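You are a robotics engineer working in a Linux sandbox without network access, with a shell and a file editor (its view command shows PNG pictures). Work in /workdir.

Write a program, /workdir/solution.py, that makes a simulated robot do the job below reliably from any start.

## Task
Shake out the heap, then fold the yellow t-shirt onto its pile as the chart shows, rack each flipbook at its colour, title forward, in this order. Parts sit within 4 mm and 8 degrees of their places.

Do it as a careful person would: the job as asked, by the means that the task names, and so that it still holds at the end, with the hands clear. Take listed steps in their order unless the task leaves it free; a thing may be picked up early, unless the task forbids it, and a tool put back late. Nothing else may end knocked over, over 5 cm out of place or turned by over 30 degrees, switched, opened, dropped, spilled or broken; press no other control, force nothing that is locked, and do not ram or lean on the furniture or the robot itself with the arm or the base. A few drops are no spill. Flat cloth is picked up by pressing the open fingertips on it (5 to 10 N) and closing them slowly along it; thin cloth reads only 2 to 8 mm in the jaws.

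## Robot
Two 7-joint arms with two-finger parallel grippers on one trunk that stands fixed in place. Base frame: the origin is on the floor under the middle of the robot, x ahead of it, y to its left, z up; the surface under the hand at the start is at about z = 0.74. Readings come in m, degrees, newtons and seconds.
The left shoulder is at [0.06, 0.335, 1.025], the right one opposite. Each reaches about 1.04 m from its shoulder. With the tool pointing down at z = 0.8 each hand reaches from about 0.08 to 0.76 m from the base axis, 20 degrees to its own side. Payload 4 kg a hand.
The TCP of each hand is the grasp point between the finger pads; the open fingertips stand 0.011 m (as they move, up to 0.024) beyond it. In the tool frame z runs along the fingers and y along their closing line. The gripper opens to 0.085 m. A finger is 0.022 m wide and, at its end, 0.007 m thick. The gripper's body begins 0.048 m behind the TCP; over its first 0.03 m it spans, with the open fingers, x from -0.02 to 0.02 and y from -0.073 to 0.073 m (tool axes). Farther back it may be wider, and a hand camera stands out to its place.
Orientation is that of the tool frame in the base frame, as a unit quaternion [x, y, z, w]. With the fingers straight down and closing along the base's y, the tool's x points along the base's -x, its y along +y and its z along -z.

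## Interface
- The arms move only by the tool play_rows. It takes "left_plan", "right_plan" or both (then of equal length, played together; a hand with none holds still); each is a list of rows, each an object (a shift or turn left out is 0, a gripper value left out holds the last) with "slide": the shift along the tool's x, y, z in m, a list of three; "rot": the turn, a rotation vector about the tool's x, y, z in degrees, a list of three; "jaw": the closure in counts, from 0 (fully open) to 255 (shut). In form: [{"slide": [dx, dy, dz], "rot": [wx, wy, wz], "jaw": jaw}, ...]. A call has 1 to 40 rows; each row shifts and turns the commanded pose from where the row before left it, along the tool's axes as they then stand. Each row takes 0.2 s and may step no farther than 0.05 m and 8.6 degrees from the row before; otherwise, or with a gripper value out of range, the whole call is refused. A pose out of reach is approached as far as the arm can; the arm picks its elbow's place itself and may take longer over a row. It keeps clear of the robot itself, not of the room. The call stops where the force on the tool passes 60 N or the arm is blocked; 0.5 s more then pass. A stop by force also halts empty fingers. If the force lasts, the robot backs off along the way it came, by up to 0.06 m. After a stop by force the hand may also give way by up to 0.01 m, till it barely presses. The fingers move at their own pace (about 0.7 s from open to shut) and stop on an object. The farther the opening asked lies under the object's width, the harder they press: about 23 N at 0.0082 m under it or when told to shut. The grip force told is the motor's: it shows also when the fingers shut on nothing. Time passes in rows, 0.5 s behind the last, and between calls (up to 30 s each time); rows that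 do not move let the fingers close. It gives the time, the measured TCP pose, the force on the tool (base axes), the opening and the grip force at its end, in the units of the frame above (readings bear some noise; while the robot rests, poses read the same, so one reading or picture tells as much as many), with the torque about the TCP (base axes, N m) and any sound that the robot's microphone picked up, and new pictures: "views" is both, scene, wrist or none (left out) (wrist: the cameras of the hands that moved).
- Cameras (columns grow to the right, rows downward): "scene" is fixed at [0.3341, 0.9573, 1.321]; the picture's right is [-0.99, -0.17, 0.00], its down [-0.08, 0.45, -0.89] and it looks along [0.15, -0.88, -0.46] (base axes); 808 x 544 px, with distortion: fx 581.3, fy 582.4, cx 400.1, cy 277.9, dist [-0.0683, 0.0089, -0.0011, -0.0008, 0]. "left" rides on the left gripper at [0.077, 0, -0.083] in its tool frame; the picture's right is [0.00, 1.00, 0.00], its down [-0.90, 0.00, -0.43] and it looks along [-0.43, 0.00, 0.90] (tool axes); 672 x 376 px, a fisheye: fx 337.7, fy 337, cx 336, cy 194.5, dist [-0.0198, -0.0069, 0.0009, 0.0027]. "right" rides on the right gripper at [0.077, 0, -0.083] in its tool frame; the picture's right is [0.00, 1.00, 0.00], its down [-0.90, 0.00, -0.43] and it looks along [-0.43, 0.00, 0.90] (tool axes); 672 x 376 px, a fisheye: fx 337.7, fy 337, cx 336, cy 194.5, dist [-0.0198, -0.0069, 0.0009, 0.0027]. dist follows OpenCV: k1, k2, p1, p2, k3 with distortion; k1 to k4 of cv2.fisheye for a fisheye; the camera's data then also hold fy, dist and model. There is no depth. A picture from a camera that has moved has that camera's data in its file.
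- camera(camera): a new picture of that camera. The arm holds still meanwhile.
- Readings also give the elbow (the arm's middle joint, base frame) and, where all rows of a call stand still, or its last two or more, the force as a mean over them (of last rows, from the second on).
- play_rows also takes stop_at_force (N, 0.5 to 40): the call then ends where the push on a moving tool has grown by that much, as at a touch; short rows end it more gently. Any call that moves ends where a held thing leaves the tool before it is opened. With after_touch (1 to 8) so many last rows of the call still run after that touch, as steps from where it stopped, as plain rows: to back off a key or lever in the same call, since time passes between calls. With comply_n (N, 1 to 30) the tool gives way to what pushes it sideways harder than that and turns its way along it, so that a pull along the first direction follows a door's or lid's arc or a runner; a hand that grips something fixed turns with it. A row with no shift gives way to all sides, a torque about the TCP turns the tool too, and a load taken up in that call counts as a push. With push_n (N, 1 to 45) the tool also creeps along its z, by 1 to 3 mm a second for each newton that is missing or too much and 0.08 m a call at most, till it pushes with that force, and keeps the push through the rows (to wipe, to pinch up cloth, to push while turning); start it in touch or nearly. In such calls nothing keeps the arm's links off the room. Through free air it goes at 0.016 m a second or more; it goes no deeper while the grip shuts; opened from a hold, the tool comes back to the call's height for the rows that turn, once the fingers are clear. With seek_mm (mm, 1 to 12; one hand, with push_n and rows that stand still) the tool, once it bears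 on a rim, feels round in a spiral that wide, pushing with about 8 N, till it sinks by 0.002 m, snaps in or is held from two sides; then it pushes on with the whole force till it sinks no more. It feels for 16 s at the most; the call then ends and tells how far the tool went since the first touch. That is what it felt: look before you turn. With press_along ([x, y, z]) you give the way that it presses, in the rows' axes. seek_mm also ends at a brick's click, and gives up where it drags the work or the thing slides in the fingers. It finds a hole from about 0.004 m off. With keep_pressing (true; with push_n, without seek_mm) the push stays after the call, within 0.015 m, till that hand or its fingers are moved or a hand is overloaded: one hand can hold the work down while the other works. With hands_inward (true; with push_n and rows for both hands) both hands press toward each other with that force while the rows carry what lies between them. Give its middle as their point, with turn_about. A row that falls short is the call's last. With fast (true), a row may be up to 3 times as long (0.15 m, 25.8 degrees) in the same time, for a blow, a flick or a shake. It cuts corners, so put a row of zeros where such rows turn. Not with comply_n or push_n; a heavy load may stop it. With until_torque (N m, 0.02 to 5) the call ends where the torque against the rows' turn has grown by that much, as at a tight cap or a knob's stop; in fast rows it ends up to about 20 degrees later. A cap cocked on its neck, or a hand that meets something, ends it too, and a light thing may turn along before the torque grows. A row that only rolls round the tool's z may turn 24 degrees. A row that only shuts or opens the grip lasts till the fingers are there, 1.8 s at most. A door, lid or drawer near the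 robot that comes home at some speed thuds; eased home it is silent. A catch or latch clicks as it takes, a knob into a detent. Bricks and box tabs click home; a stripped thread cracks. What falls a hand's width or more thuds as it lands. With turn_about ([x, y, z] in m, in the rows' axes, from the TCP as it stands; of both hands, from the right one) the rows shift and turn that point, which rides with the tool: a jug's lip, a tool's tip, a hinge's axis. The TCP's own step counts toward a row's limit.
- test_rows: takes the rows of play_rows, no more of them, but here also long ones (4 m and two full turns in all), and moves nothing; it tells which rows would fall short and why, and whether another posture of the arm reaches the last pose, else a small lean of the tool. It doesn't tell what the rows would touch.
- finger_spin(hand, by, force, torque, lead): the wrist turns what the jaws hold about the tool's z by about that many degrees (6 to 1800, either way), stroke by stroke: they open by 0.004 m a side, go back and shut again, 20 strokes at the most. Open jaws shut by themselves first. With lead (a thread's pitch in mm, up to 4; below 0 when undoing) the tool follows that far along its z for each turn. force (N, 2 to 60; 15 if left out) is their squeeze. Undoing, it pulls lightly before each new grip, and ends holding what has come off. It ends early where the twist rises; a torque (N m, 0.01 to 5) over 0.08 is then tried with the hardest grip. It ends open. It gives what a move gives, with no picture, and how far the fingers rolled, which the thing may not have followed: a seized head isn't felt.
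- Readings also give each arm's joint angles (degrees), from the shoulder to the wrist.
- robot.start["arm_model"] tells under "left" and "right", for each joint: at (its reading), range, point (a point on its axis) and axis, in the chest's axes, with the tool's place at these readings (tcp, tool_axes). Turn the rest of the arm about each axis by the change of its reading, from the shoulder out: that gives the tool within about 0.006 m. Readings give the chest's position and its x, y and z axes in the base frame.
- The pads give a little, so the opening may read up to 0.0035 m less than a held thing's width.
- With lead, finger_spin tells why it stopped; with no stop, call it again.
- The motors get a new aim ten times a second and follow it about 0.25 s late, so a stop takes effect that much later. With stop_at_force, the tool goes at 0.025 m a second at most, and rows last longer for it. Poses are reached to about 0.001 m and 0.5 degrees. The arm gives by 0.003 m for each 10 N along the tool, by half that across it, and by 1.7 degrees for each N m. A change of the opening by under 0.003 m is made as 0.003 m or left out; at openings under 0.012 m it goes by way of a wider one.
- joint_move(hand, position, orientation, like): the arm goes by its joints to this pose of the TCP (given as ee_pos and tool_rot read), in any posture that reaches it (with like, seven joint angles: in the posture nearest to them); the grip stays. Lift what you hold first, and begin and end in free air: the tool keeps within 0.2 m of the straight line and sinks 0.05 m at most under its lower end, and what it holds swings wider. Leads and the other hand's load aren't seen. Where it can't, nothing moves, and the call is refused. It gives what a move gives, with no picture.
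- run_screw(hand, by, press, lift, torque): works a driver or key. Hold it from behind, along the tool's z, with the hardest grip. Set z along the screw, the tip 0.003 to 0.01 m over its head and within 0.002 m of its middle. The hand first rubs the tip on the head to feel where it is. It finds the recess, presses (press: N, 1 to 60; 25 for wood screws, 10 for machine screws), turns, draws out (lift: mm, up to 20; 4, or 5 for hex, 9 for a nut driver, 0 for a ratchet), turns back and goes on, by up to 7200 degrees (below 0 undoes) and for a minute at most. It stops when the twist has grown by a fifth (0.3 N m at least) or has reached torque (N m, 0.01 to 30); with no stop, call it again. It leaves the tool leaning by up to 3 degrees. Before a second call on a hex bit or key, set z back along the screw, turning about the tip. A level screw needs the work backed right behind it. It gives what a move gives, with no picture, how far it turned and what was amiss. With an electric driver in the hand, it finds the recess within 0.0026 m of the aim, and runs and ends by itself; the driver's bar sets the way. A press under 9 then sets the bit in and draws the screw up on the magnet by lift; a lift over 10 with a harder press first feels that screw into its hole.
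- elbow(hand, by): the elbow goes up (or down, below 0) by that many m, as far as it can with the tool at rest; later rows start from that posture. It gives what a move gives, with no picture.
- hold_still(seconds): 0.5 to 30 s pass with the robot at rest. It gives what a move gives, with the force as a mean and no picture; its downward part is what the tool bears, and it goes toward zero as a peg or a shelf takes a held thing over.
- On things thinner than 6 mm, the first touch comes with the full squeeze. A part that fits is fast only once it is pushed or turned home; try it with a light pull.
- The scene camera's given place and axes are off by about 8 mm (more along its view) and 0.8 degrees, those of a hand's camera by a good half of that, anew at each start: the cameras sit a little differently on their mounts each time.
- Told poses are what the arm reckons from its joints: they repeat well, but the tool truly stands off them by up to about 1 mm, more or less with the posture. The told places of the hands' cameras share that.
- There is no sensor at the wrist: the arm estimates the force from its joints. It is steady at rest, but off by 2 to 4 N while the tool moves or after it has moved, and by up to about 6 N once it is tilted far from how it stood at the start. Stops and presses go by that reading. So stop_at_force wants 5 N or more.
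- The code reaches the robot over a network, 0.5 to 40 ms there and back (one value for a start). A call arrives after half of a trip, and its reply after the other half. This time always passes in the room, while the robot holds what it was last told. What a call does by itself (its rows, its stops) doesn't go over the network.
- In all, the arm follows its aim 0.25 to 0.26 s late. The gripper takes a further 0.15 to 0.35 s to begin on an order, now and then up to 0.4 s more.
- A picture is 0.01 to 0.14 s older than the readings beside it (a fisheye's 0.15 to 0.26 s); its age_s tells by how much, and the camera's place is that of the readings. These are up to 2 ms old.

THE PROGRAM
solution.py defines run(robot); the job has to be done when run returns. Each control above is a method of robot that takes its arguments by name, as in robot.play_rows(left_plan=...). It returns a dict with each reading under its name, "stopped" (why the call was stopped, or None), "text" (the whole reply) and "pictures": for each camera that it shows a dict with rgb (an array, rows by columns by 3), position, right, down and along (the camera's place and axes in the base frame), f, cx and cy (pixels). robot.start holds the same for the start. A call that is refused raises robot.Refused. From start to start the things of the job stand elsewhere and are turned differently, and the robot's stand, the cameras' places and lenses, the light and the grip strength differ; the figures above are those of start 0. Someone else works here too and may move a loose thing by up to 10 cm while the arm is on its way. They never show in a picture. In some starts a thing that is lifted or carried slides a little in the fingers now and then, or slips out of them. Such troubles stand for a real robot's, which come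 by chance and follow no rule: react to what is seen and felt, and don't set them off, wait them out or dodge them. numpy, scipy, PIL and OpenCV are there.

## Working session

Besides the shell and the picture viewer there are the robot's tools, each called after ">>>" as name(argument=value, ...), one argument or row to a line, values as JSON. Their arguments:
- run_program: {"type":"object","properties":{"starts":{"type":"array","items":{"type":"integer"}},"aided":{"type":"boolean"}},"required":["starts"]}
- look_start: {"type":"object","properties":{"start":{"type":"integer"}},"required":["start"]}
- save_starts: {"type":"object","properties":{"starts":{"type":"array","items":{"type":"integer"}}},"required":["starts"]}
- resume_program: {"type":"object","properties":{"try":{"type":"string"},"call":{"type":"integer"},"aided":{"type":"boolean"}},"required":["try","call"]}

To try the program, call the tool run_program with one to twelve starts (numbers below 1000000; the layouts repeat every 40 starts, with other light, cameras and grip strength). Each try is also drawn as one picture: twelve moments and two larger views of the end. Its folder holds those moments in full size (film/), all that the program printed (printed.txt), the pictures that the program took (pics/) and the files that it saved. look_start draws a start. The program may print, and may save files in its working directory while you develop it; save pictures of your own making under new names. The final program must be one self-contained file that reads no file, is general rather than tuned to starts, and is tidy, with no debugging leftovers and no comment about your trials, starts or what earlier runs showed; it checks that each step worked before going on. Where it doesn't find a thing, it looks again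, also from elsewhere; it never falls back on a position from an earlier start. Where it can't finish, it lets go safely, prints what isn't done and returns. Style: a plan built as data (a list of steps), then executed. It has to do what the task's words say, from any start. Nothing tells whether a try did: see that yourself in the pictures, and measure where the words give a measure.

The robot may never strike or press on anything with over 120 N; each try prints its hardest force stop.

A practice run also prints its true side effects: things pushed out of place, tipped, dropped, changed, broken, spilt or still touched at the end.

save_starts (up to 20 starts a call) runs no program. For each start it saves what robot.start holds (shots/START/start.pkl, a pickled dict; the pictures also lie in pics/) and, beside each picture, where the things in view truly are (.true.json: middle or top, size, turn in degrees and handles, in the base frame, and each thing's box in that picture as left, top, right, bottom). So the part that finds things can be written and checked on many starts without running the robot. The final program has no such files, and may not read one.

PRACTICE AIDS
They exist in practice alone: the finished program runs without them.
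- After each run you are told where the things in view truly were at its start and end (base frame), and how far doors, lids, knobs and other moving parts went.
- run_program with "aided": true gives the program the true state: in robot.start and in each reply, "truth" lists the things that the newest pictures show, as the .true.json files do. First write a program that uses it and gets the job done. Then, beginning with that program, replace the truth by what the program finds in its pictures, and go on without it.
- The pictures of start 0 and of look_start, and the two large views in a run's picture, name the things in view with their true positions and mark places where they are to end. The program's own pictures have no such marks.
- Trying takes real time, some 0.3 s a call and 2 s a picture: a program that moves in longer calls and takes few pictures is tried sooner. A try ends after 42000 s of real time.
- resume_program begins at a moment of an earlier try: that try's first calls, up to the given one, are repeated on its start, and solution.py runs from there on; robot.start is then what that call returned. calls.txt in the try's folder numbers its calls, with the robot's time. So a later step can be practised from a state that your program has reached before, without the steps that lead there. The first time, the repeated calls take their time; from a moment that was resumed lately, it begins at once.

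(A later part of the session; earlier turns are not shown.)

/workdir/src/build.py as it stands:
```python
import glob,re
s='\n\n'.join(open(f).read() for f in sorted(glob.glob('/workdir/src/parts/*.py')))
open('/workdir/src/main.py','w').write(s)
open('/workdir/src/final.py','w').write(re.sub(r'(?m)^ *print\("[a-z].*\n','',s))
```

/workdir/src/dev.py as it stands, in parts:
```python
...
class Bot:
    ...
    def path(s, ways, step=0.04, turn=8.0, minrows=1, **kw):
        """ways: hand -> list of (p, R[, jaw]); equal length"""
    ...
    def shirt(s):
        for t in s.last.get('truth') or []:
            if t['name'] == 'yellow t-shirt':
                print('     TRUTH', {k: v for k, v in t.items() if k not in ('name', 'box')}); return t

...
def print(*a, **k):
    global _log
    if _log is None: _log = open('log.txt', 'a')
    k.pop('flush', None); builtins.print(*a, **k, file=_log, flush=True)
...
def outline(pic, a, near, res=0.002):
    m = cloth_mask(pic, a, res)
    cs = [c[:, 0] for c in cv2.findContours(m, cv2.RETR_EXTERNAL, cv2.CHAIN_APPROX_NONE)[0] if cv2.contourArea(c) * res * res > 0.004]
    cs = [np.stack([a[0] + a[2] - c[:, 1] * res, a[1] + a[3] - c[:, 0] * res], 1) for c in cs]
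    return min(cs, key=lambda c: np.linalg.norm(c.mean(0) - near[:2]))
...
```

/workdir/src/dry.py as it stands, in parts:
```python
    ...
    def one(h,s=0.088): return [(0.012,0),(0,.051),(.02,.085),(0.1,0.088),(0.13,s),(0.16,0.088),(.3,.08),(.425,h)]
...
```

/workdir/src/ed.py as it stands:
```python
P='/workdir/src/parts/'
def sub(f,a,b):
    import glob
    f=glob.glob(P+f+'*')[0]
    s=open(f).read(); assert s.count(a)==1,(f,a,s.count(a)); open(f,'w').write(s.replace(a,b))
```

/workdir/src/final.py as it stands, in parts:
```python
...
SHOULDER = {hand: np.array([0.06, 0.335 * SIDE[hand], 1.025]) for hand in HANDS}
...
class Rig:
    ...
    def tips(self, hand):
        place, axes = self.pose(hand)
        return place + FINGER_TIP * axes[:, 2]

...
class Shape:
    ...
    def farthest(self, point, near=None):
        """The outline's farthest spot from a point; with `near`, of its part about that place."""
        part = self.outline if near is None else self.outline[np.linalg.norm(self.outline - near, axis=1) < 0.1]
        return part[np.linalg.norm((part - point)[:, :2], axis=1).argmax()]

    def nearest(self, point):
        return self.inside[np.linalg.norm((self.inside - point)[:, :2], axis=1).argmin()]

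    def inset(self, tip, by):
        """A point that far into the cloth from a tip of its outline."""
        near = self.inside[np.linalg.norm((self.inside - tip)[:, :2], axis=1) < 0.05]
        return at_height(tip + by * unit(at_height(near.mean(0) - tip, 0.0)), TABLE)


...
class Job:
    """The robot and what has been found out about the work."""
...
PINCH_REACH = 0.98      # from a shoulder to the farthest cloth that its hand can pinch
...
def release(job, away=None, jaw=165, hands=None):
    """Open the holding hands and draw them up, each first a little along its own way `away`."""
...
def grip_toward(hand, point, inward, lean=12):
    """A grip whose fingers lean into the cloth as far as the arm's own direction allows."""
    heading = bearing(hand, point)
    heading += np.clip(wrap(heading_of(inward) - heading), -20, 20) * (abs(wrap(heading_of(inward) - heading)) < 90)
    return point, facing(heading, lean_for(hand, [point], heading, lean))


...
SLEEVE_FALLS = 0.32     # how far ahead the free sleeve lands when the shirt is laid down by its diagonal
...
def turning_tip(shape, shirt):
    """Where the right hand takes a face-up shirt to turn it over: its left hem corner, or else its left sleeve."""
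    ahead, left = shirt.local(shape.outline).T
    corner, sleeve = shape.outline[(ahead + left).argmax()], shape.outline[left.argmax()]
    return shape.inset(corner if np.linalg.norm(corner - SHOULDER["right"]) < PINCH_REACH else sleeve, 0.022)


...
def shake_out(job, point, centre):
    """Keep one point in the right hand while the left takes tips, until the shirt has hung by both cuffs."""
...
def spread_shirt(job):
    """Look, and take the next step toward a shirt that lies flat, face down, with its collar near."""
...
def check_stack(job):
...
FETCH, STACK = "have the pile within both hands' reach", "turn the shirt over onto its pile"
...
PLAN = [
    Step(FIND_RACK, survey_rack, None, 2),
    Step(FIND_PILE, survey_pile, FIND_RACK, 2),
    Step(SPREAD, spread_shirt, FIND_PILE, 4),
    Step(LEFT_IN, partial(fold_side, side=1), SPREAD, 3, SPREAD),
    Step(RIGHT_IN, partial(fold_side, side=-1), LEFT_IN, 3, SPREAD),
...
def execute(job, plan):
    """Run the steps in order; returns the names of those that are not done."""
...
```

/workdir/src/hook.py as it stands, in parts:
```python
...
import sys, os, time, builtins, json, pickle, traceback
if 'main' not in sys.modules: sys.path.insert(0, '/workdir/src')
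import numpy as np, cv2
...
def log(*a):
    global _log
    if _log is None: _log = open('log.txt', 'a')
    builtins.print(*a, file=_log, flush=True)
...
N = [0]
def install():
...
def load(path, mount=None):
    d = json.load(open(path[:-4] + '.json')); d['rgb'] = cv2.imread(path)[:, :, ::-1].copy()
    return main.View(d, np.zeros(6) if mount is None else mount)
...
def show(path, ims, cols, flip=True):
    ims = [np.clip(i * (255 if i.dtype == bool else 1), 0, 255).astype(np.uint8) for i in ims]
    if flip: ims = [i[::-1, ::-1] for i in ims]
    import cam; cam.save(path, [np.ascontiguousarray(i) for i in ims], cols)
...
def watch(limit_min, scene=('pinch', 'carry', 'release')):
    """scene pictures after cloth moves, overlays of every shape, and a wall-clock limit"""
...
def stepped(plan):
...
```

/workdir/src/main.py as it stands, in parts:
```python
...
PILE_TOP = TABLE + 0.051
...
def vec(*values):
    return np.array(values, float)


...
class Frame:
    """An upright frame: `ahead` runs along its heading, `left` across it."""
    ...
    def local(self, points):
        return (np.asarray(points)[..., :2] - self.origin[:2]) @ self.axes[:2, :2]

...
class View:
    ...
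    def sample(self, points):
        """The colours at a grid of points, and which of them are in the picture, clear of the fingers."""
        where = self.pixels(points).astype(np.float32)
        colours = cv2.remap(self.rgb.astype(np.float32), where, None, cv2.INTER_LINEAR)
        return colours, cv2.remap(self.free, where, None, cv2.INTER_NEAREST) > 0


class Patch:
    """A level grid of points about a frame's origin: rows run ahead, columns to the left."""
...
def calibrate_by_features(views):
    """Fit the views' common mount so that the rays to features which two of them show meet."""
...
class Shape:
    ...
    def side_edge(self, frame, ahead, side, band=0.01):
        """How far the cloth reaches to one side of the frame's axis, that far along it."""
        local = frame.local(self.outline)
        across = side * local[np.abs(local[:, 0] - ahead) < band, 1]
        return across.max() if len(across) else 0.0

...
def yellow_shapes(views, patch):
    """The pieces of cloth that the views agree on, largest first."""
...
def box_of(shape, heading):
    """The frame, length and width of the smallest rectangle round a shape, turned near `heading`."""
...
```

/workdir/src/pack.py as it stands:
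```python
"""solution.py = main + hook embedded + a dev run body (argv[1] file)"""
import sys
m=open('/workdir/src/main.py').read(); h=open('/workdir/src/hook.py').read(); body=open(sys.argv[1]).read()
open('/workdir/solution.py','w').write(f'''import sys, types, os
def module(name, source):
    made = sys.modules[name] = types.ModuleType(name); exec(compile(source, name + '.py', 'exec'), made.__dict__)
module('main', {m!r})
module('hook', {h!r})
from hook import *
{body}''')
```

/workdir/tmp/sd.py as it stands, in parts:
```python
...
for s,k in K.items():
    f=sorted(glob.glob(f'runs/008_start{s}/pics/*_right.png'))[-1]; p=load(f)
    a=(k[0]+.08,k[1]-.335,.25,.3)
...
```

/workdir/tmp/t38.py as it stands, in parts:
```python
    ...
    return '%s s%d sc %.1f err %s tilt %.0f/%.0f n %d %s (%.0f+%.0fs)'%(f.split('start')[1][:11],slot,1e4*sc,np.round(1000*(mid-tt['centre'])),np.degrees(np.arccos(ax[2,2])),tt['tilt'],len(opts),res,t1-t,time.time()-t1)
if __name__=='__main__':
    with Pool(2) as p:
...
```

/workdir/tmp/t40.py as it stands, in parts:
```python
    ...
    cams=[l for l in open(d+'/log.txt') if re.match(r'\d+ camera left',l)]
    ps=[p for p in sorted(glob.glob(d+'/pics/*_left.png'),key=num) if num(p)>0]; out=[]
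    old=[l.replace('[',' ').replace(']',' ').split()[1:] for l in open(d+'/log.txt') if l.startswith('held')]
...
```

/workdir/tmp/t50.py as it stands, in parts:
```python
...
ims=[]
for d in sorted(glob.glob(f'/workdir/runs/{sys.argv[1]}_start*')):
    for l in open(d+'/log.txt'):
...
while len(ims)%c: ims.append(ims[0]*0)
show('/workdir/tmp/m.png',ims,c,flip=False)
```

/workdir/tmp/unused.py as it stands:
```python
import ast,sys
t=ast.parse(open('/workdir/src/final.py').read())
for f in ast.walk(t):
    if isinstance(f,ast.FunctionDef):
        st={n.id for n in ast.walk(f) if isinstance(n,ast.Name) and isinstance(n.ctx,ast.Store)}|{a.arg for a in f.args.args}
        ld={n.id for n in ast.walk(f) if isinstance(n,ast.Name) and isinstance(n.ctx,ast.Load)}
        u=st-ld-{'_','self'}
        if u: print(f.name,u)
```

```bash
cd /workdir; cat > tmp/t51.py <<'E'
"""run cols [starts] -> stack check pictures of an undebugged run, re-measured with the right camera's mount refitted"""
import sys; sys.path.insert(0,'/workdir/src')
from hook import *
import glob,re
def enh(im):
    g=im.mean(2); im=im+1.2*(g-cv2.GaussianBlur(g,(0,0),4))[...,None]
    return np.clip(im*min(1,215/np.percentile(im[...,0],70)),0,255).astype(np.uint8)[::-1,::-1].copy()
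main.print=lambda *a:None
def setup(d):
    R=sorted(glob.glob(d+'/pics/*_right.png'),key=lambda f:int(os.path.basename(f).split('_')[0]))[1:]
    mount=np.zeros(6); V=[load(f,mount) for f in R]
    k=next(i for i in range(len(V)) if np.linalg.norm(V[i].told_axes[:2,2])>0.2)
    calibrate_by_features(V[k-1:k+5])
    sh=max(yellow_shapes([V[k-1]],Patch(Frame(V[k-1].place),0.4,0.65,PILE_TOP-0.015,0.002)),key=on_grey); pile=Frame(sh.centre)
    def over(v): return abs(v.told_place[2]-1.14)<0.02 and np.linalg.norm((v.place-pile.origin)[:2])<0.09 and v.told_axes[2,2]<-0.97
    out=[]
    for f,v in list(zip(R,V))[k+5:]:
        if over(v): out.append((int(os.path.basename(f).split('_')[0]),v))
    return pile,out,mount
if __name__=='__main__':
    ims=[]
    for d in sorted(glob.glob(f'/workdir/runs/{sys.argv[1]}_start*')):
        s=d.split('start')[1]
        if sys.argv[3:] and s not in sys.argv[3].split(','): continue
        pile,out,_=setup(d); last=0
        for n,v in out:
            stack=n>150 and n-last>18 and n-last<45; last=n
            z=PILE_TOP+0.012 if stack else PILE_TOP-0.012
            sh=min(yellow_shapes([v],Patch(pile,0.17,0.16,z,0.001)),key=lambda q:np.linalg.norm(pile.local(q.centre)),default=None)
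            if sh is None: continue
            if not stack: pile=box_of(sh,0.0)[0]; continue
            l=pile.local(sh.outline); b=[]
            for side in (1,-1):
                e=[sh.side_edge(pile,at,side,0.004) for at in np.linspace(-0.08,0.08,17)]; b.append(round(1000*(max(e)-np.median(e))))
            print(s,n,'near %d far %d left %d right %d size %d x %d'%tuple(1000*np.r_[-l[:,0].min(),l[:,0].max(),l[:,1].max(),-l[:,1].min(),np.ptp(l,axis=0)]),'bulge',b)
            im=enh(v.sample(Patch(pile,0.14,0.13,z,0.001).points)[0]); h,w=im.shape[:2]; a,b=109.5,91
            cv2.rectangle(im,(int(w/2-b),int(h/2-a)),(int(w/2+b),int(h/2+a)),(0,0,255),1)
            cv2.putText(im,s+'@%d'%n,(3,14),0,0.5,(255,0,0),1); ims.append(im)
    c=int(sys.argv[2])
    while len(ims)%c: ims.append(ims[0]*0)
    show('/workdir/tmp/m.png',ims,c,flip=False)
E
python3 tmp/t51.py 040 5
```

```text
241 197 near 115 far 112 left 107 right 84 size 227 x 191 bulge [5, 2]
243 199 near 117 far 114 left 106 right 104 size 231 x 210 bulge [12, 12]
245 200 near 111 far 115 left 108 right 102 size 226 x 210 bulge [4, 7]
245 371 near 111 far 112 left 104 right 95 size 223 x 199 bulge [3, 7]
247 200 near 113 far 109 left 88 right 100 size 222 x 188 bulge [1, 9]
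253 199 near 117 far 114 left 100 right 88 size 231 x 188 bulge [3, 2]
258 215 near 126 far 113 left 83 right 102 size 239 x 185 bulge [3, 5]
260 212 near 123 far 105 left 93 right 92 size 228 x 185 bulge [3, 7]
262 198 near 114 far 106 left 100 right 103 size 220 x 203 bulge [4, 3]
267 200 near 115 far 113 left 114 right 93 size 228 x 207 bulge [12, 2]
267 511 near 114 far 110 left 98 right 85 size 224 x 183 bulge [3, 1]
273 200 near 114 far 106 left 92 right 90 size 220 x 182 bulge [4, 2]
277 201 near 112 far 110 left 85 right 90 size 222 x 175 bulge [2, 2]
279 198 near 117 far 108 left 92 right 97 size 225 x 189 bulge [4, 13]
```

View /workdir/tmp/m.png

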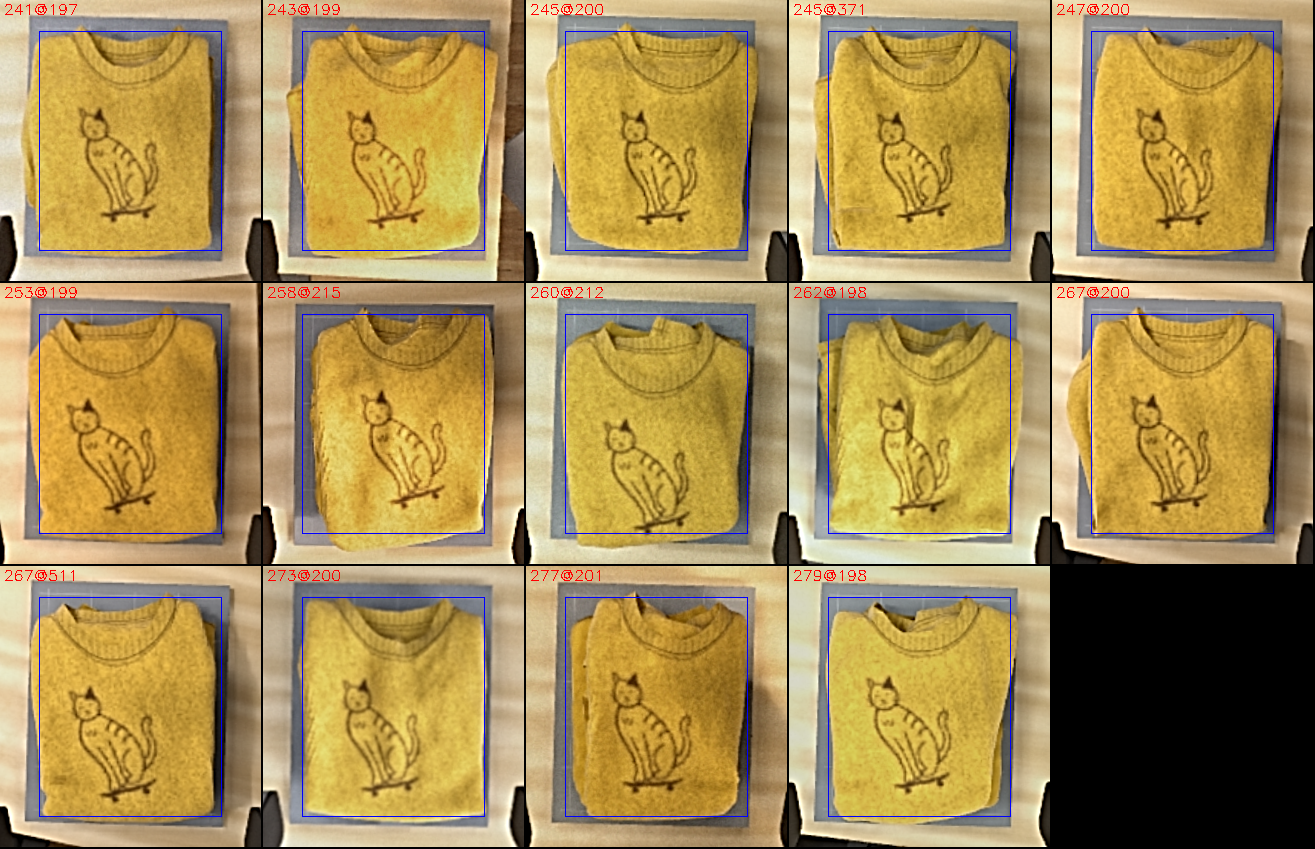

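```bash
cd /workdir; cat > tmp/t52.py <<'E'
"""run -> last rack picture of each start (crop) and the last film frame (crop)"""
import sys; sys.path.insert(0,'/workdir/src')
from hook import *
import glob
ims=[]
for d in sorted(glob.glob(f'/workdir/runs/{sys.argv[1]}_start*')):
    f=sorted(glob.glob(d+'/pics/*_left.png'),key=lambda f:int(os.path.basename(f).split('_')[0]))[-1]
    im=cv2.resize(cv2.imread(f)[110:290,246:426],None,fx=2,fy=2,interpolation=cv2.INTER_CUBIC); cv2.putText(im,d.split('start')[1],(3,18),0,0.7,(0,0,255),2); ims.append(im)
while len(ims)%6: ims.append(ims[0]*0)
cv2.imwrite('/workdir/tmp/m1.png',np.vstack([np.hstack(ims[i:i+6]) for i in range(0,len(ims),6)]))
E
python3 tmp/t52.py 040
cat > tmp/t53.py <<'E'
"""run:start lo hi x y cols -> orthos about (x,y) of all pictures in an undebugged run"""
import sys; sys.path.insert(0,'/workdir/src')
from hook import *
import glob
run,s=sys.argv[1].split(':'); lo,hi=map(int,sys.argv[2:4]); x,y=map(float,sys.argv[4:6]); cols=int(sys.argv[6]); ims=[]; prev=None
for f in sorted(glob.glob(f'/workdir/runs/{run}_start{s}/pics/*t.png'),key=lambda f:int(os.path.basename(f).split('_')[0])):
    n=int(os.path.basename(f).split('_')[0])
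    if not lo<=n<=hi: continue
    if prev and n-prev<5: ims.pop()
    prev=n
    v=load(f); im=np.clip(v.sample(Patch(Frame(vec(x,y)),0.28,0.32,0.745,0.0035).points)[0],0,255).astype(np.uint8)[::-1,::-1].copy()
    cv2.putText(im,f"{n}{f.split('_')[-1][0]} z{v.told_place[2]:.2f}",(3,12),0,0.4,(255,0,0),1); ims.append(im)
while len(ims)%cols: ims.append(ims[-1]*0)
cv2.imwrite('/workdir/tmp/m.png',np.vstack([np.hstack(ims[i:i+cols]) for i in range(0,len(ims),cols)])[:,:,::-1]); print(len(ims))
E
python3 tmp/t53.py 040:243 200 860 0.58 -0.055 11
```

```text
66
```

View /workdir/tmp/m1.png

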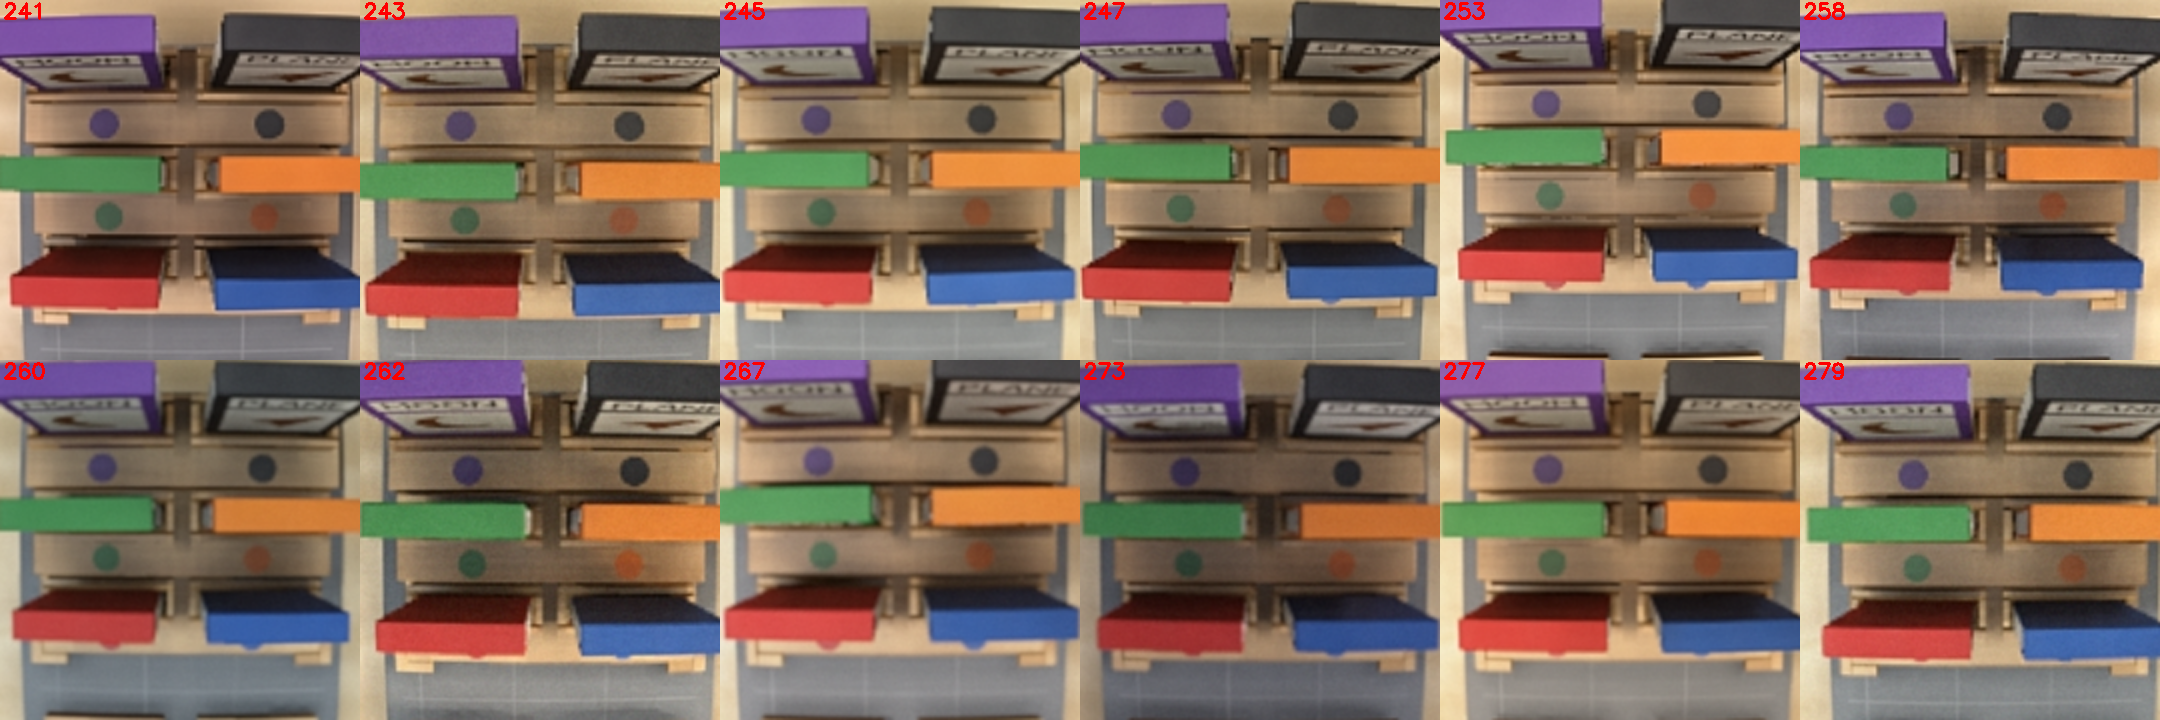

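View /workdir/tmp/m.png

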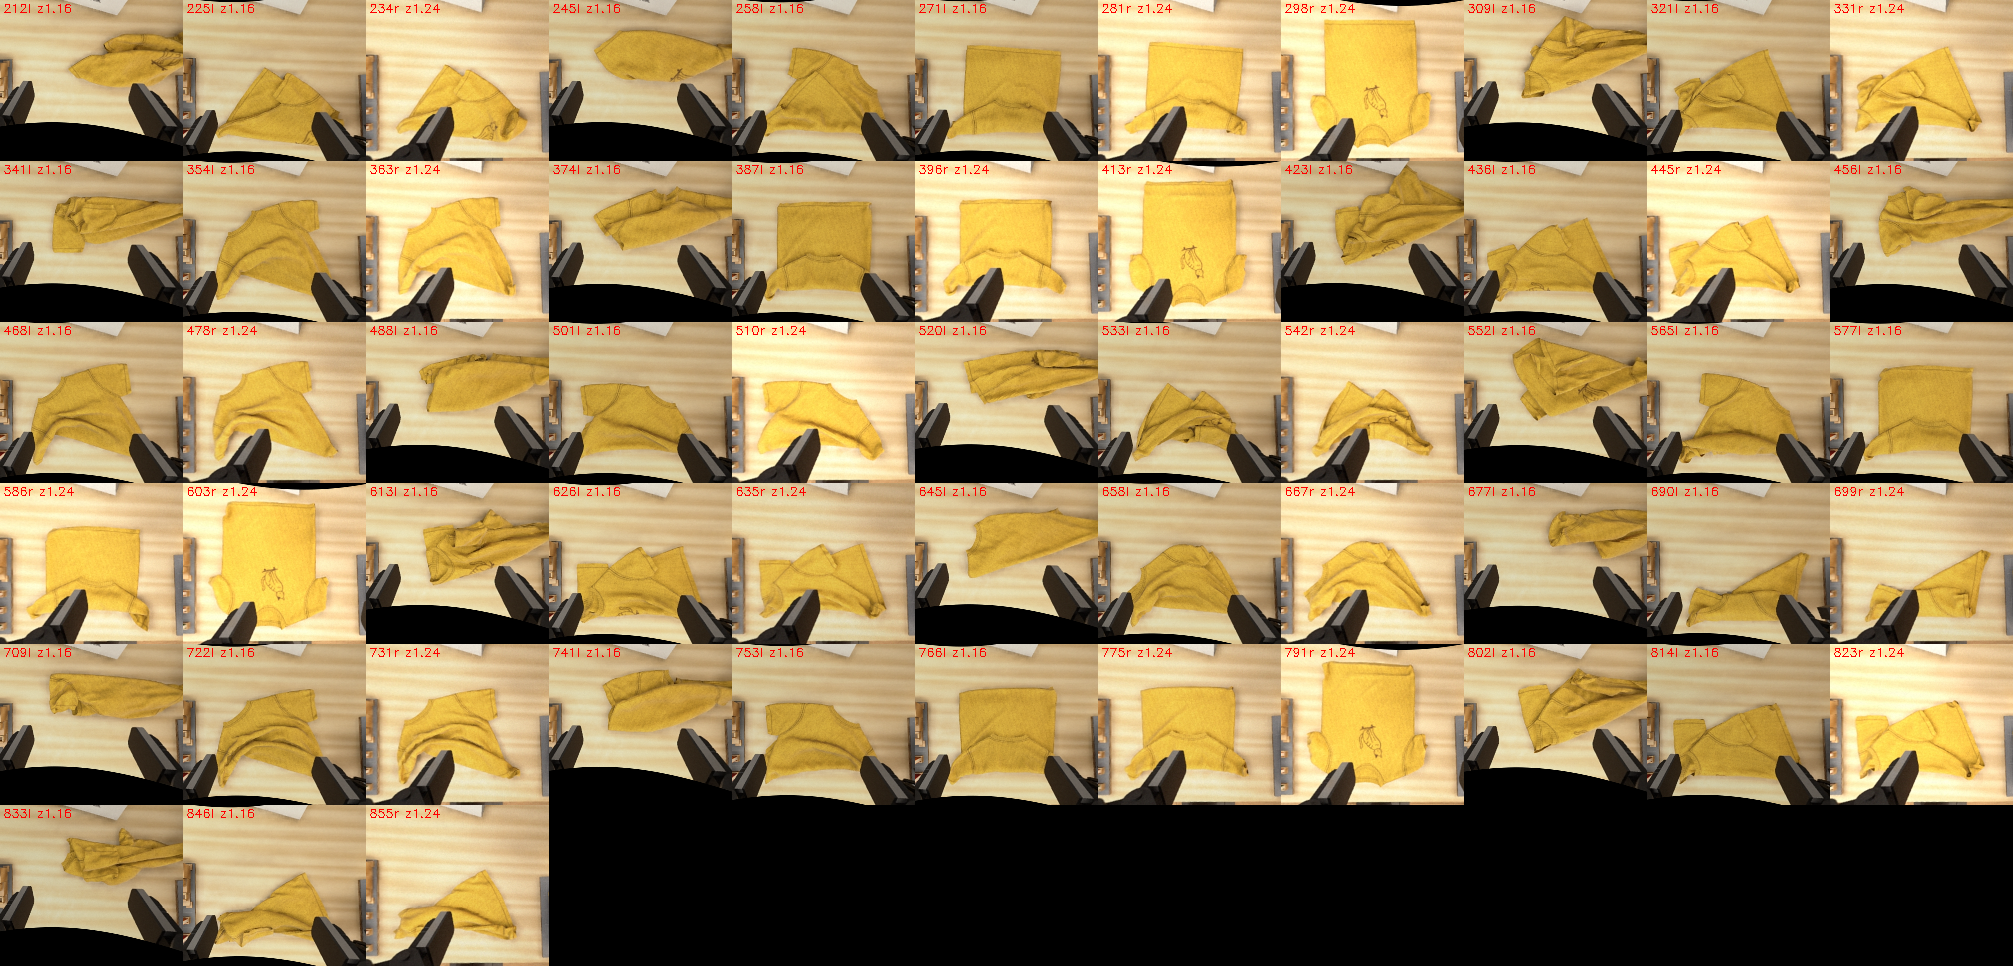

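```bash
cd /workdir/src; cat > /tmp/e4.py <<'E'
from ed import sub
sub('64','''def turning_tip(shape, shirt):
    """Where the right hand takes a face-up shirt to turn it over: its left hem corner, or else its left sleeve."""
    ahead, left = shirt.local(shape.outline).T
    corner, sleeve = shape.outline[(ahead + left).argmax()], shape.outline[left.argmax()]
    return shape.inset(corner if np.linalg.norm(corner - SHOULDER["right"]) < PINCH_REACH else sleeve, 0.022)


''','')
sub('64','''def shake_out(job, point, centre):
    """Keep one point in the right hand while the left takes tips, until the shirt has hung by both cuffs."""
''','''def shake_out(job, point, centre, most_lays=4):
    """Keep one point in the right hand while the left takes tips, until the shirt has hung by both cuffs.

    Returns where the other cuff is thought to lie, and the shirt's middle."""
''')
sub('64','''    for lays in range(4):
''','''    for lays in range(most_lays):
''')
sub('64','''        if miss < 0.015 and max(corners) < 0.019:
            break
        if miss < 0.018:
            tip = shape.inset(shape.nearest(held), 0.008)
        elif work.local(far)[0] > SLEEVE_FALLS and work.local(far)[1] > work.local(shape.centre)[1]:
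            tip = shape.inset(shape.farthest(rig.tips("right"), near=far), 0.024)
        else:
            break
        grip = grip_toward("left", tip, shape.centre - tip)
    release(job, jaw=140)
''','''        tip = shape.inset(shape.nearest(held), 0.008)
        if miss < 0.015 and max(corners) < 0.019:
            break
        if miss >= 0.018:
            if work.local(far)[0] < SLEEVE_FALLS or work.local(far)[1] < work.local(shape.centre)[1]:
                break
            tip = shape.inset(shape.farthest(rig.tips("right"), near=far), 0.024)
        grip = grip_toward("left", tip, shape.centre - tip)
    release(job, jaw=140)
    return tip, shape.centre


def turn_over(job, shape, shirt):
    """Hold a flat shirt by its right sleeve to shake the left one free, then shake it out by that one."""
    sleeve = shape.outline[shirt.local(shape.outline)[:, 1].argmin()]
    cuff, centre = shake_out(job, shape.inset(sleeve, 0.018), shape.centre, most_lays=1)
    shake_out(job, cuff, centre)
''')
sub('64','''            shake_out(job, turning_tip(shape, flat), shape.centre)
''','''            turn_over(job, shape, flat)
''')
sub('64','PATIENCE = 1600.0 ','PATIENCE = 2000.0 ')
sub('66','SIDE_FOLD_AT = 0.086 ','SIDE_FOLD_AT = 0.083 ')
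E
PYTHONPATH=. python3 /tmp/e4.py; python3 build.py; python3 ../tmp/lint.py final.py | grep -v "unused local"; python3 ../tmp/unused.py; cd ..
cat > tmp/body_flip.py <<'E'
def run(robot):
    if '/runs/' not in os.getcwd(): return main.run(robot)
    install(); watch(80, scene=()); job = Job(robot); t0 = time.time()
    inner = main.turn_over
    def turn_over(job, *a):
        log('FLIP', N[0]); inner(job, *a)
    main.turn_over = turn_over
    def patience(f):
        def g(job):
            if time.time() - t0 > 80 * 60: main.PATIENCE = 0
            return f(job)
        return g
    main.find_shirt = patience(main.find_shirt)
    first = [True]
    def spread(job):
        spread_shirt(job)
        if first[0]:
            first[0] = False
            main.turn_over(job, job.spread, job.shirt); spread_shirt(job)
    def check(job):
        try: check_stack(job)
        except Trouble as t: log('BAD STACK', t)
    swap = {check_stack: check, spread_shirt: spread}
    plan = [st._replace(action=swap.get(st.action, st.action)) for st in PLAN if 'rack the' not in st.name and st.name != 'check the rack']
    try: log('UNDONE', execute(job, stepped(plan)))
    except Exception: log(traceback.format_exc())
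E
python3 src/pack.py tmp/body_flip.py; python3 -c "import solution"; timeout 300 python3 tmp/t6.py 1 37 2>&1 | cut -c1-200; sed -n '/^def shake_out/,/^def lay_by_hem/p' src/final.py
```

```text
long []
1 ok [0.14, 0.051, 0.014, 0.048, 0.576] []
37 ok [0.12, 0.03, 0.014, 0.047, 0.31] []
def shake_out(job, point, centre, most_lays=4):
    """Keep one point in the right hand while the left takes tips, until the shirt has hung by both cuffs.

    Returns where the other cuff is thought to lie, and the shirt's middle."""
    rig, work = job.rig, job.work
    shake_and_drag(job, point, centre)
    shape = glance(job, 0.34)
    tip = shape.inset(shape.farthest(rig.tips("right")), 0.024)
    grip = grip_toward("left", tip, tip - SHOULDER["left"], 10)
    for lays in range(most_lays):
        pinch(job, {"left": grip})
        half = np.linalg.norm(rig.tips("left") - rig.tips("right")) / 2
        shake_and_lay(job, min(half + 0.03, CUFF_GRIP) if lays else half + 0.004)
        held = rig.tips("left")
        release(job, jaw=140, hands=["left"])
        shape = glance(job, 0.24)
        miss, hem = fit_hem(shape, work.heading + np.arange(-14, 15, 2), 0.16)
        corners = [np.linalg.norm(hem.local(shape.outline) - (0, side * BODY_HALF), axis=1).min() for side in (1, -1)]
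        far = shape.outline[work.local(shape.outline)[:, 0].argmax()]
        tip = shape.inset(shape.nearest(held), 0.008)
        if miss < 0.015 and max(corners) < 0.019:
            break
        if miss >= 0.018:
            if work.local(far)[0] < SLEEVE_FALLS or work.local(far)[1] < work.local(shape.centre)[1]:
                break
            tip = shape.inset(shape.farthest(rig.tips("right"), near=far), 0.024)
        grip = grip_toward("left", tip, shape.centre - tip)
    release(job, jaw=140)
    return tip, shape.centre


def turn_over(job, shape, shirt):
    """Hold a flat shirt by its right sleeve to shake the left one free, then shake it out by that one."""
    sleeve = shape.outline[shirt.local(shape.outline)[:, 1].argmin()]
    cuff, centre = shake_out(job, shape.inset(sleeve, 0.018), shape.centre, most_lays=1)
    shake_out(job, cuff, centre)


def lay_by_hem(job, shape, hem):
```

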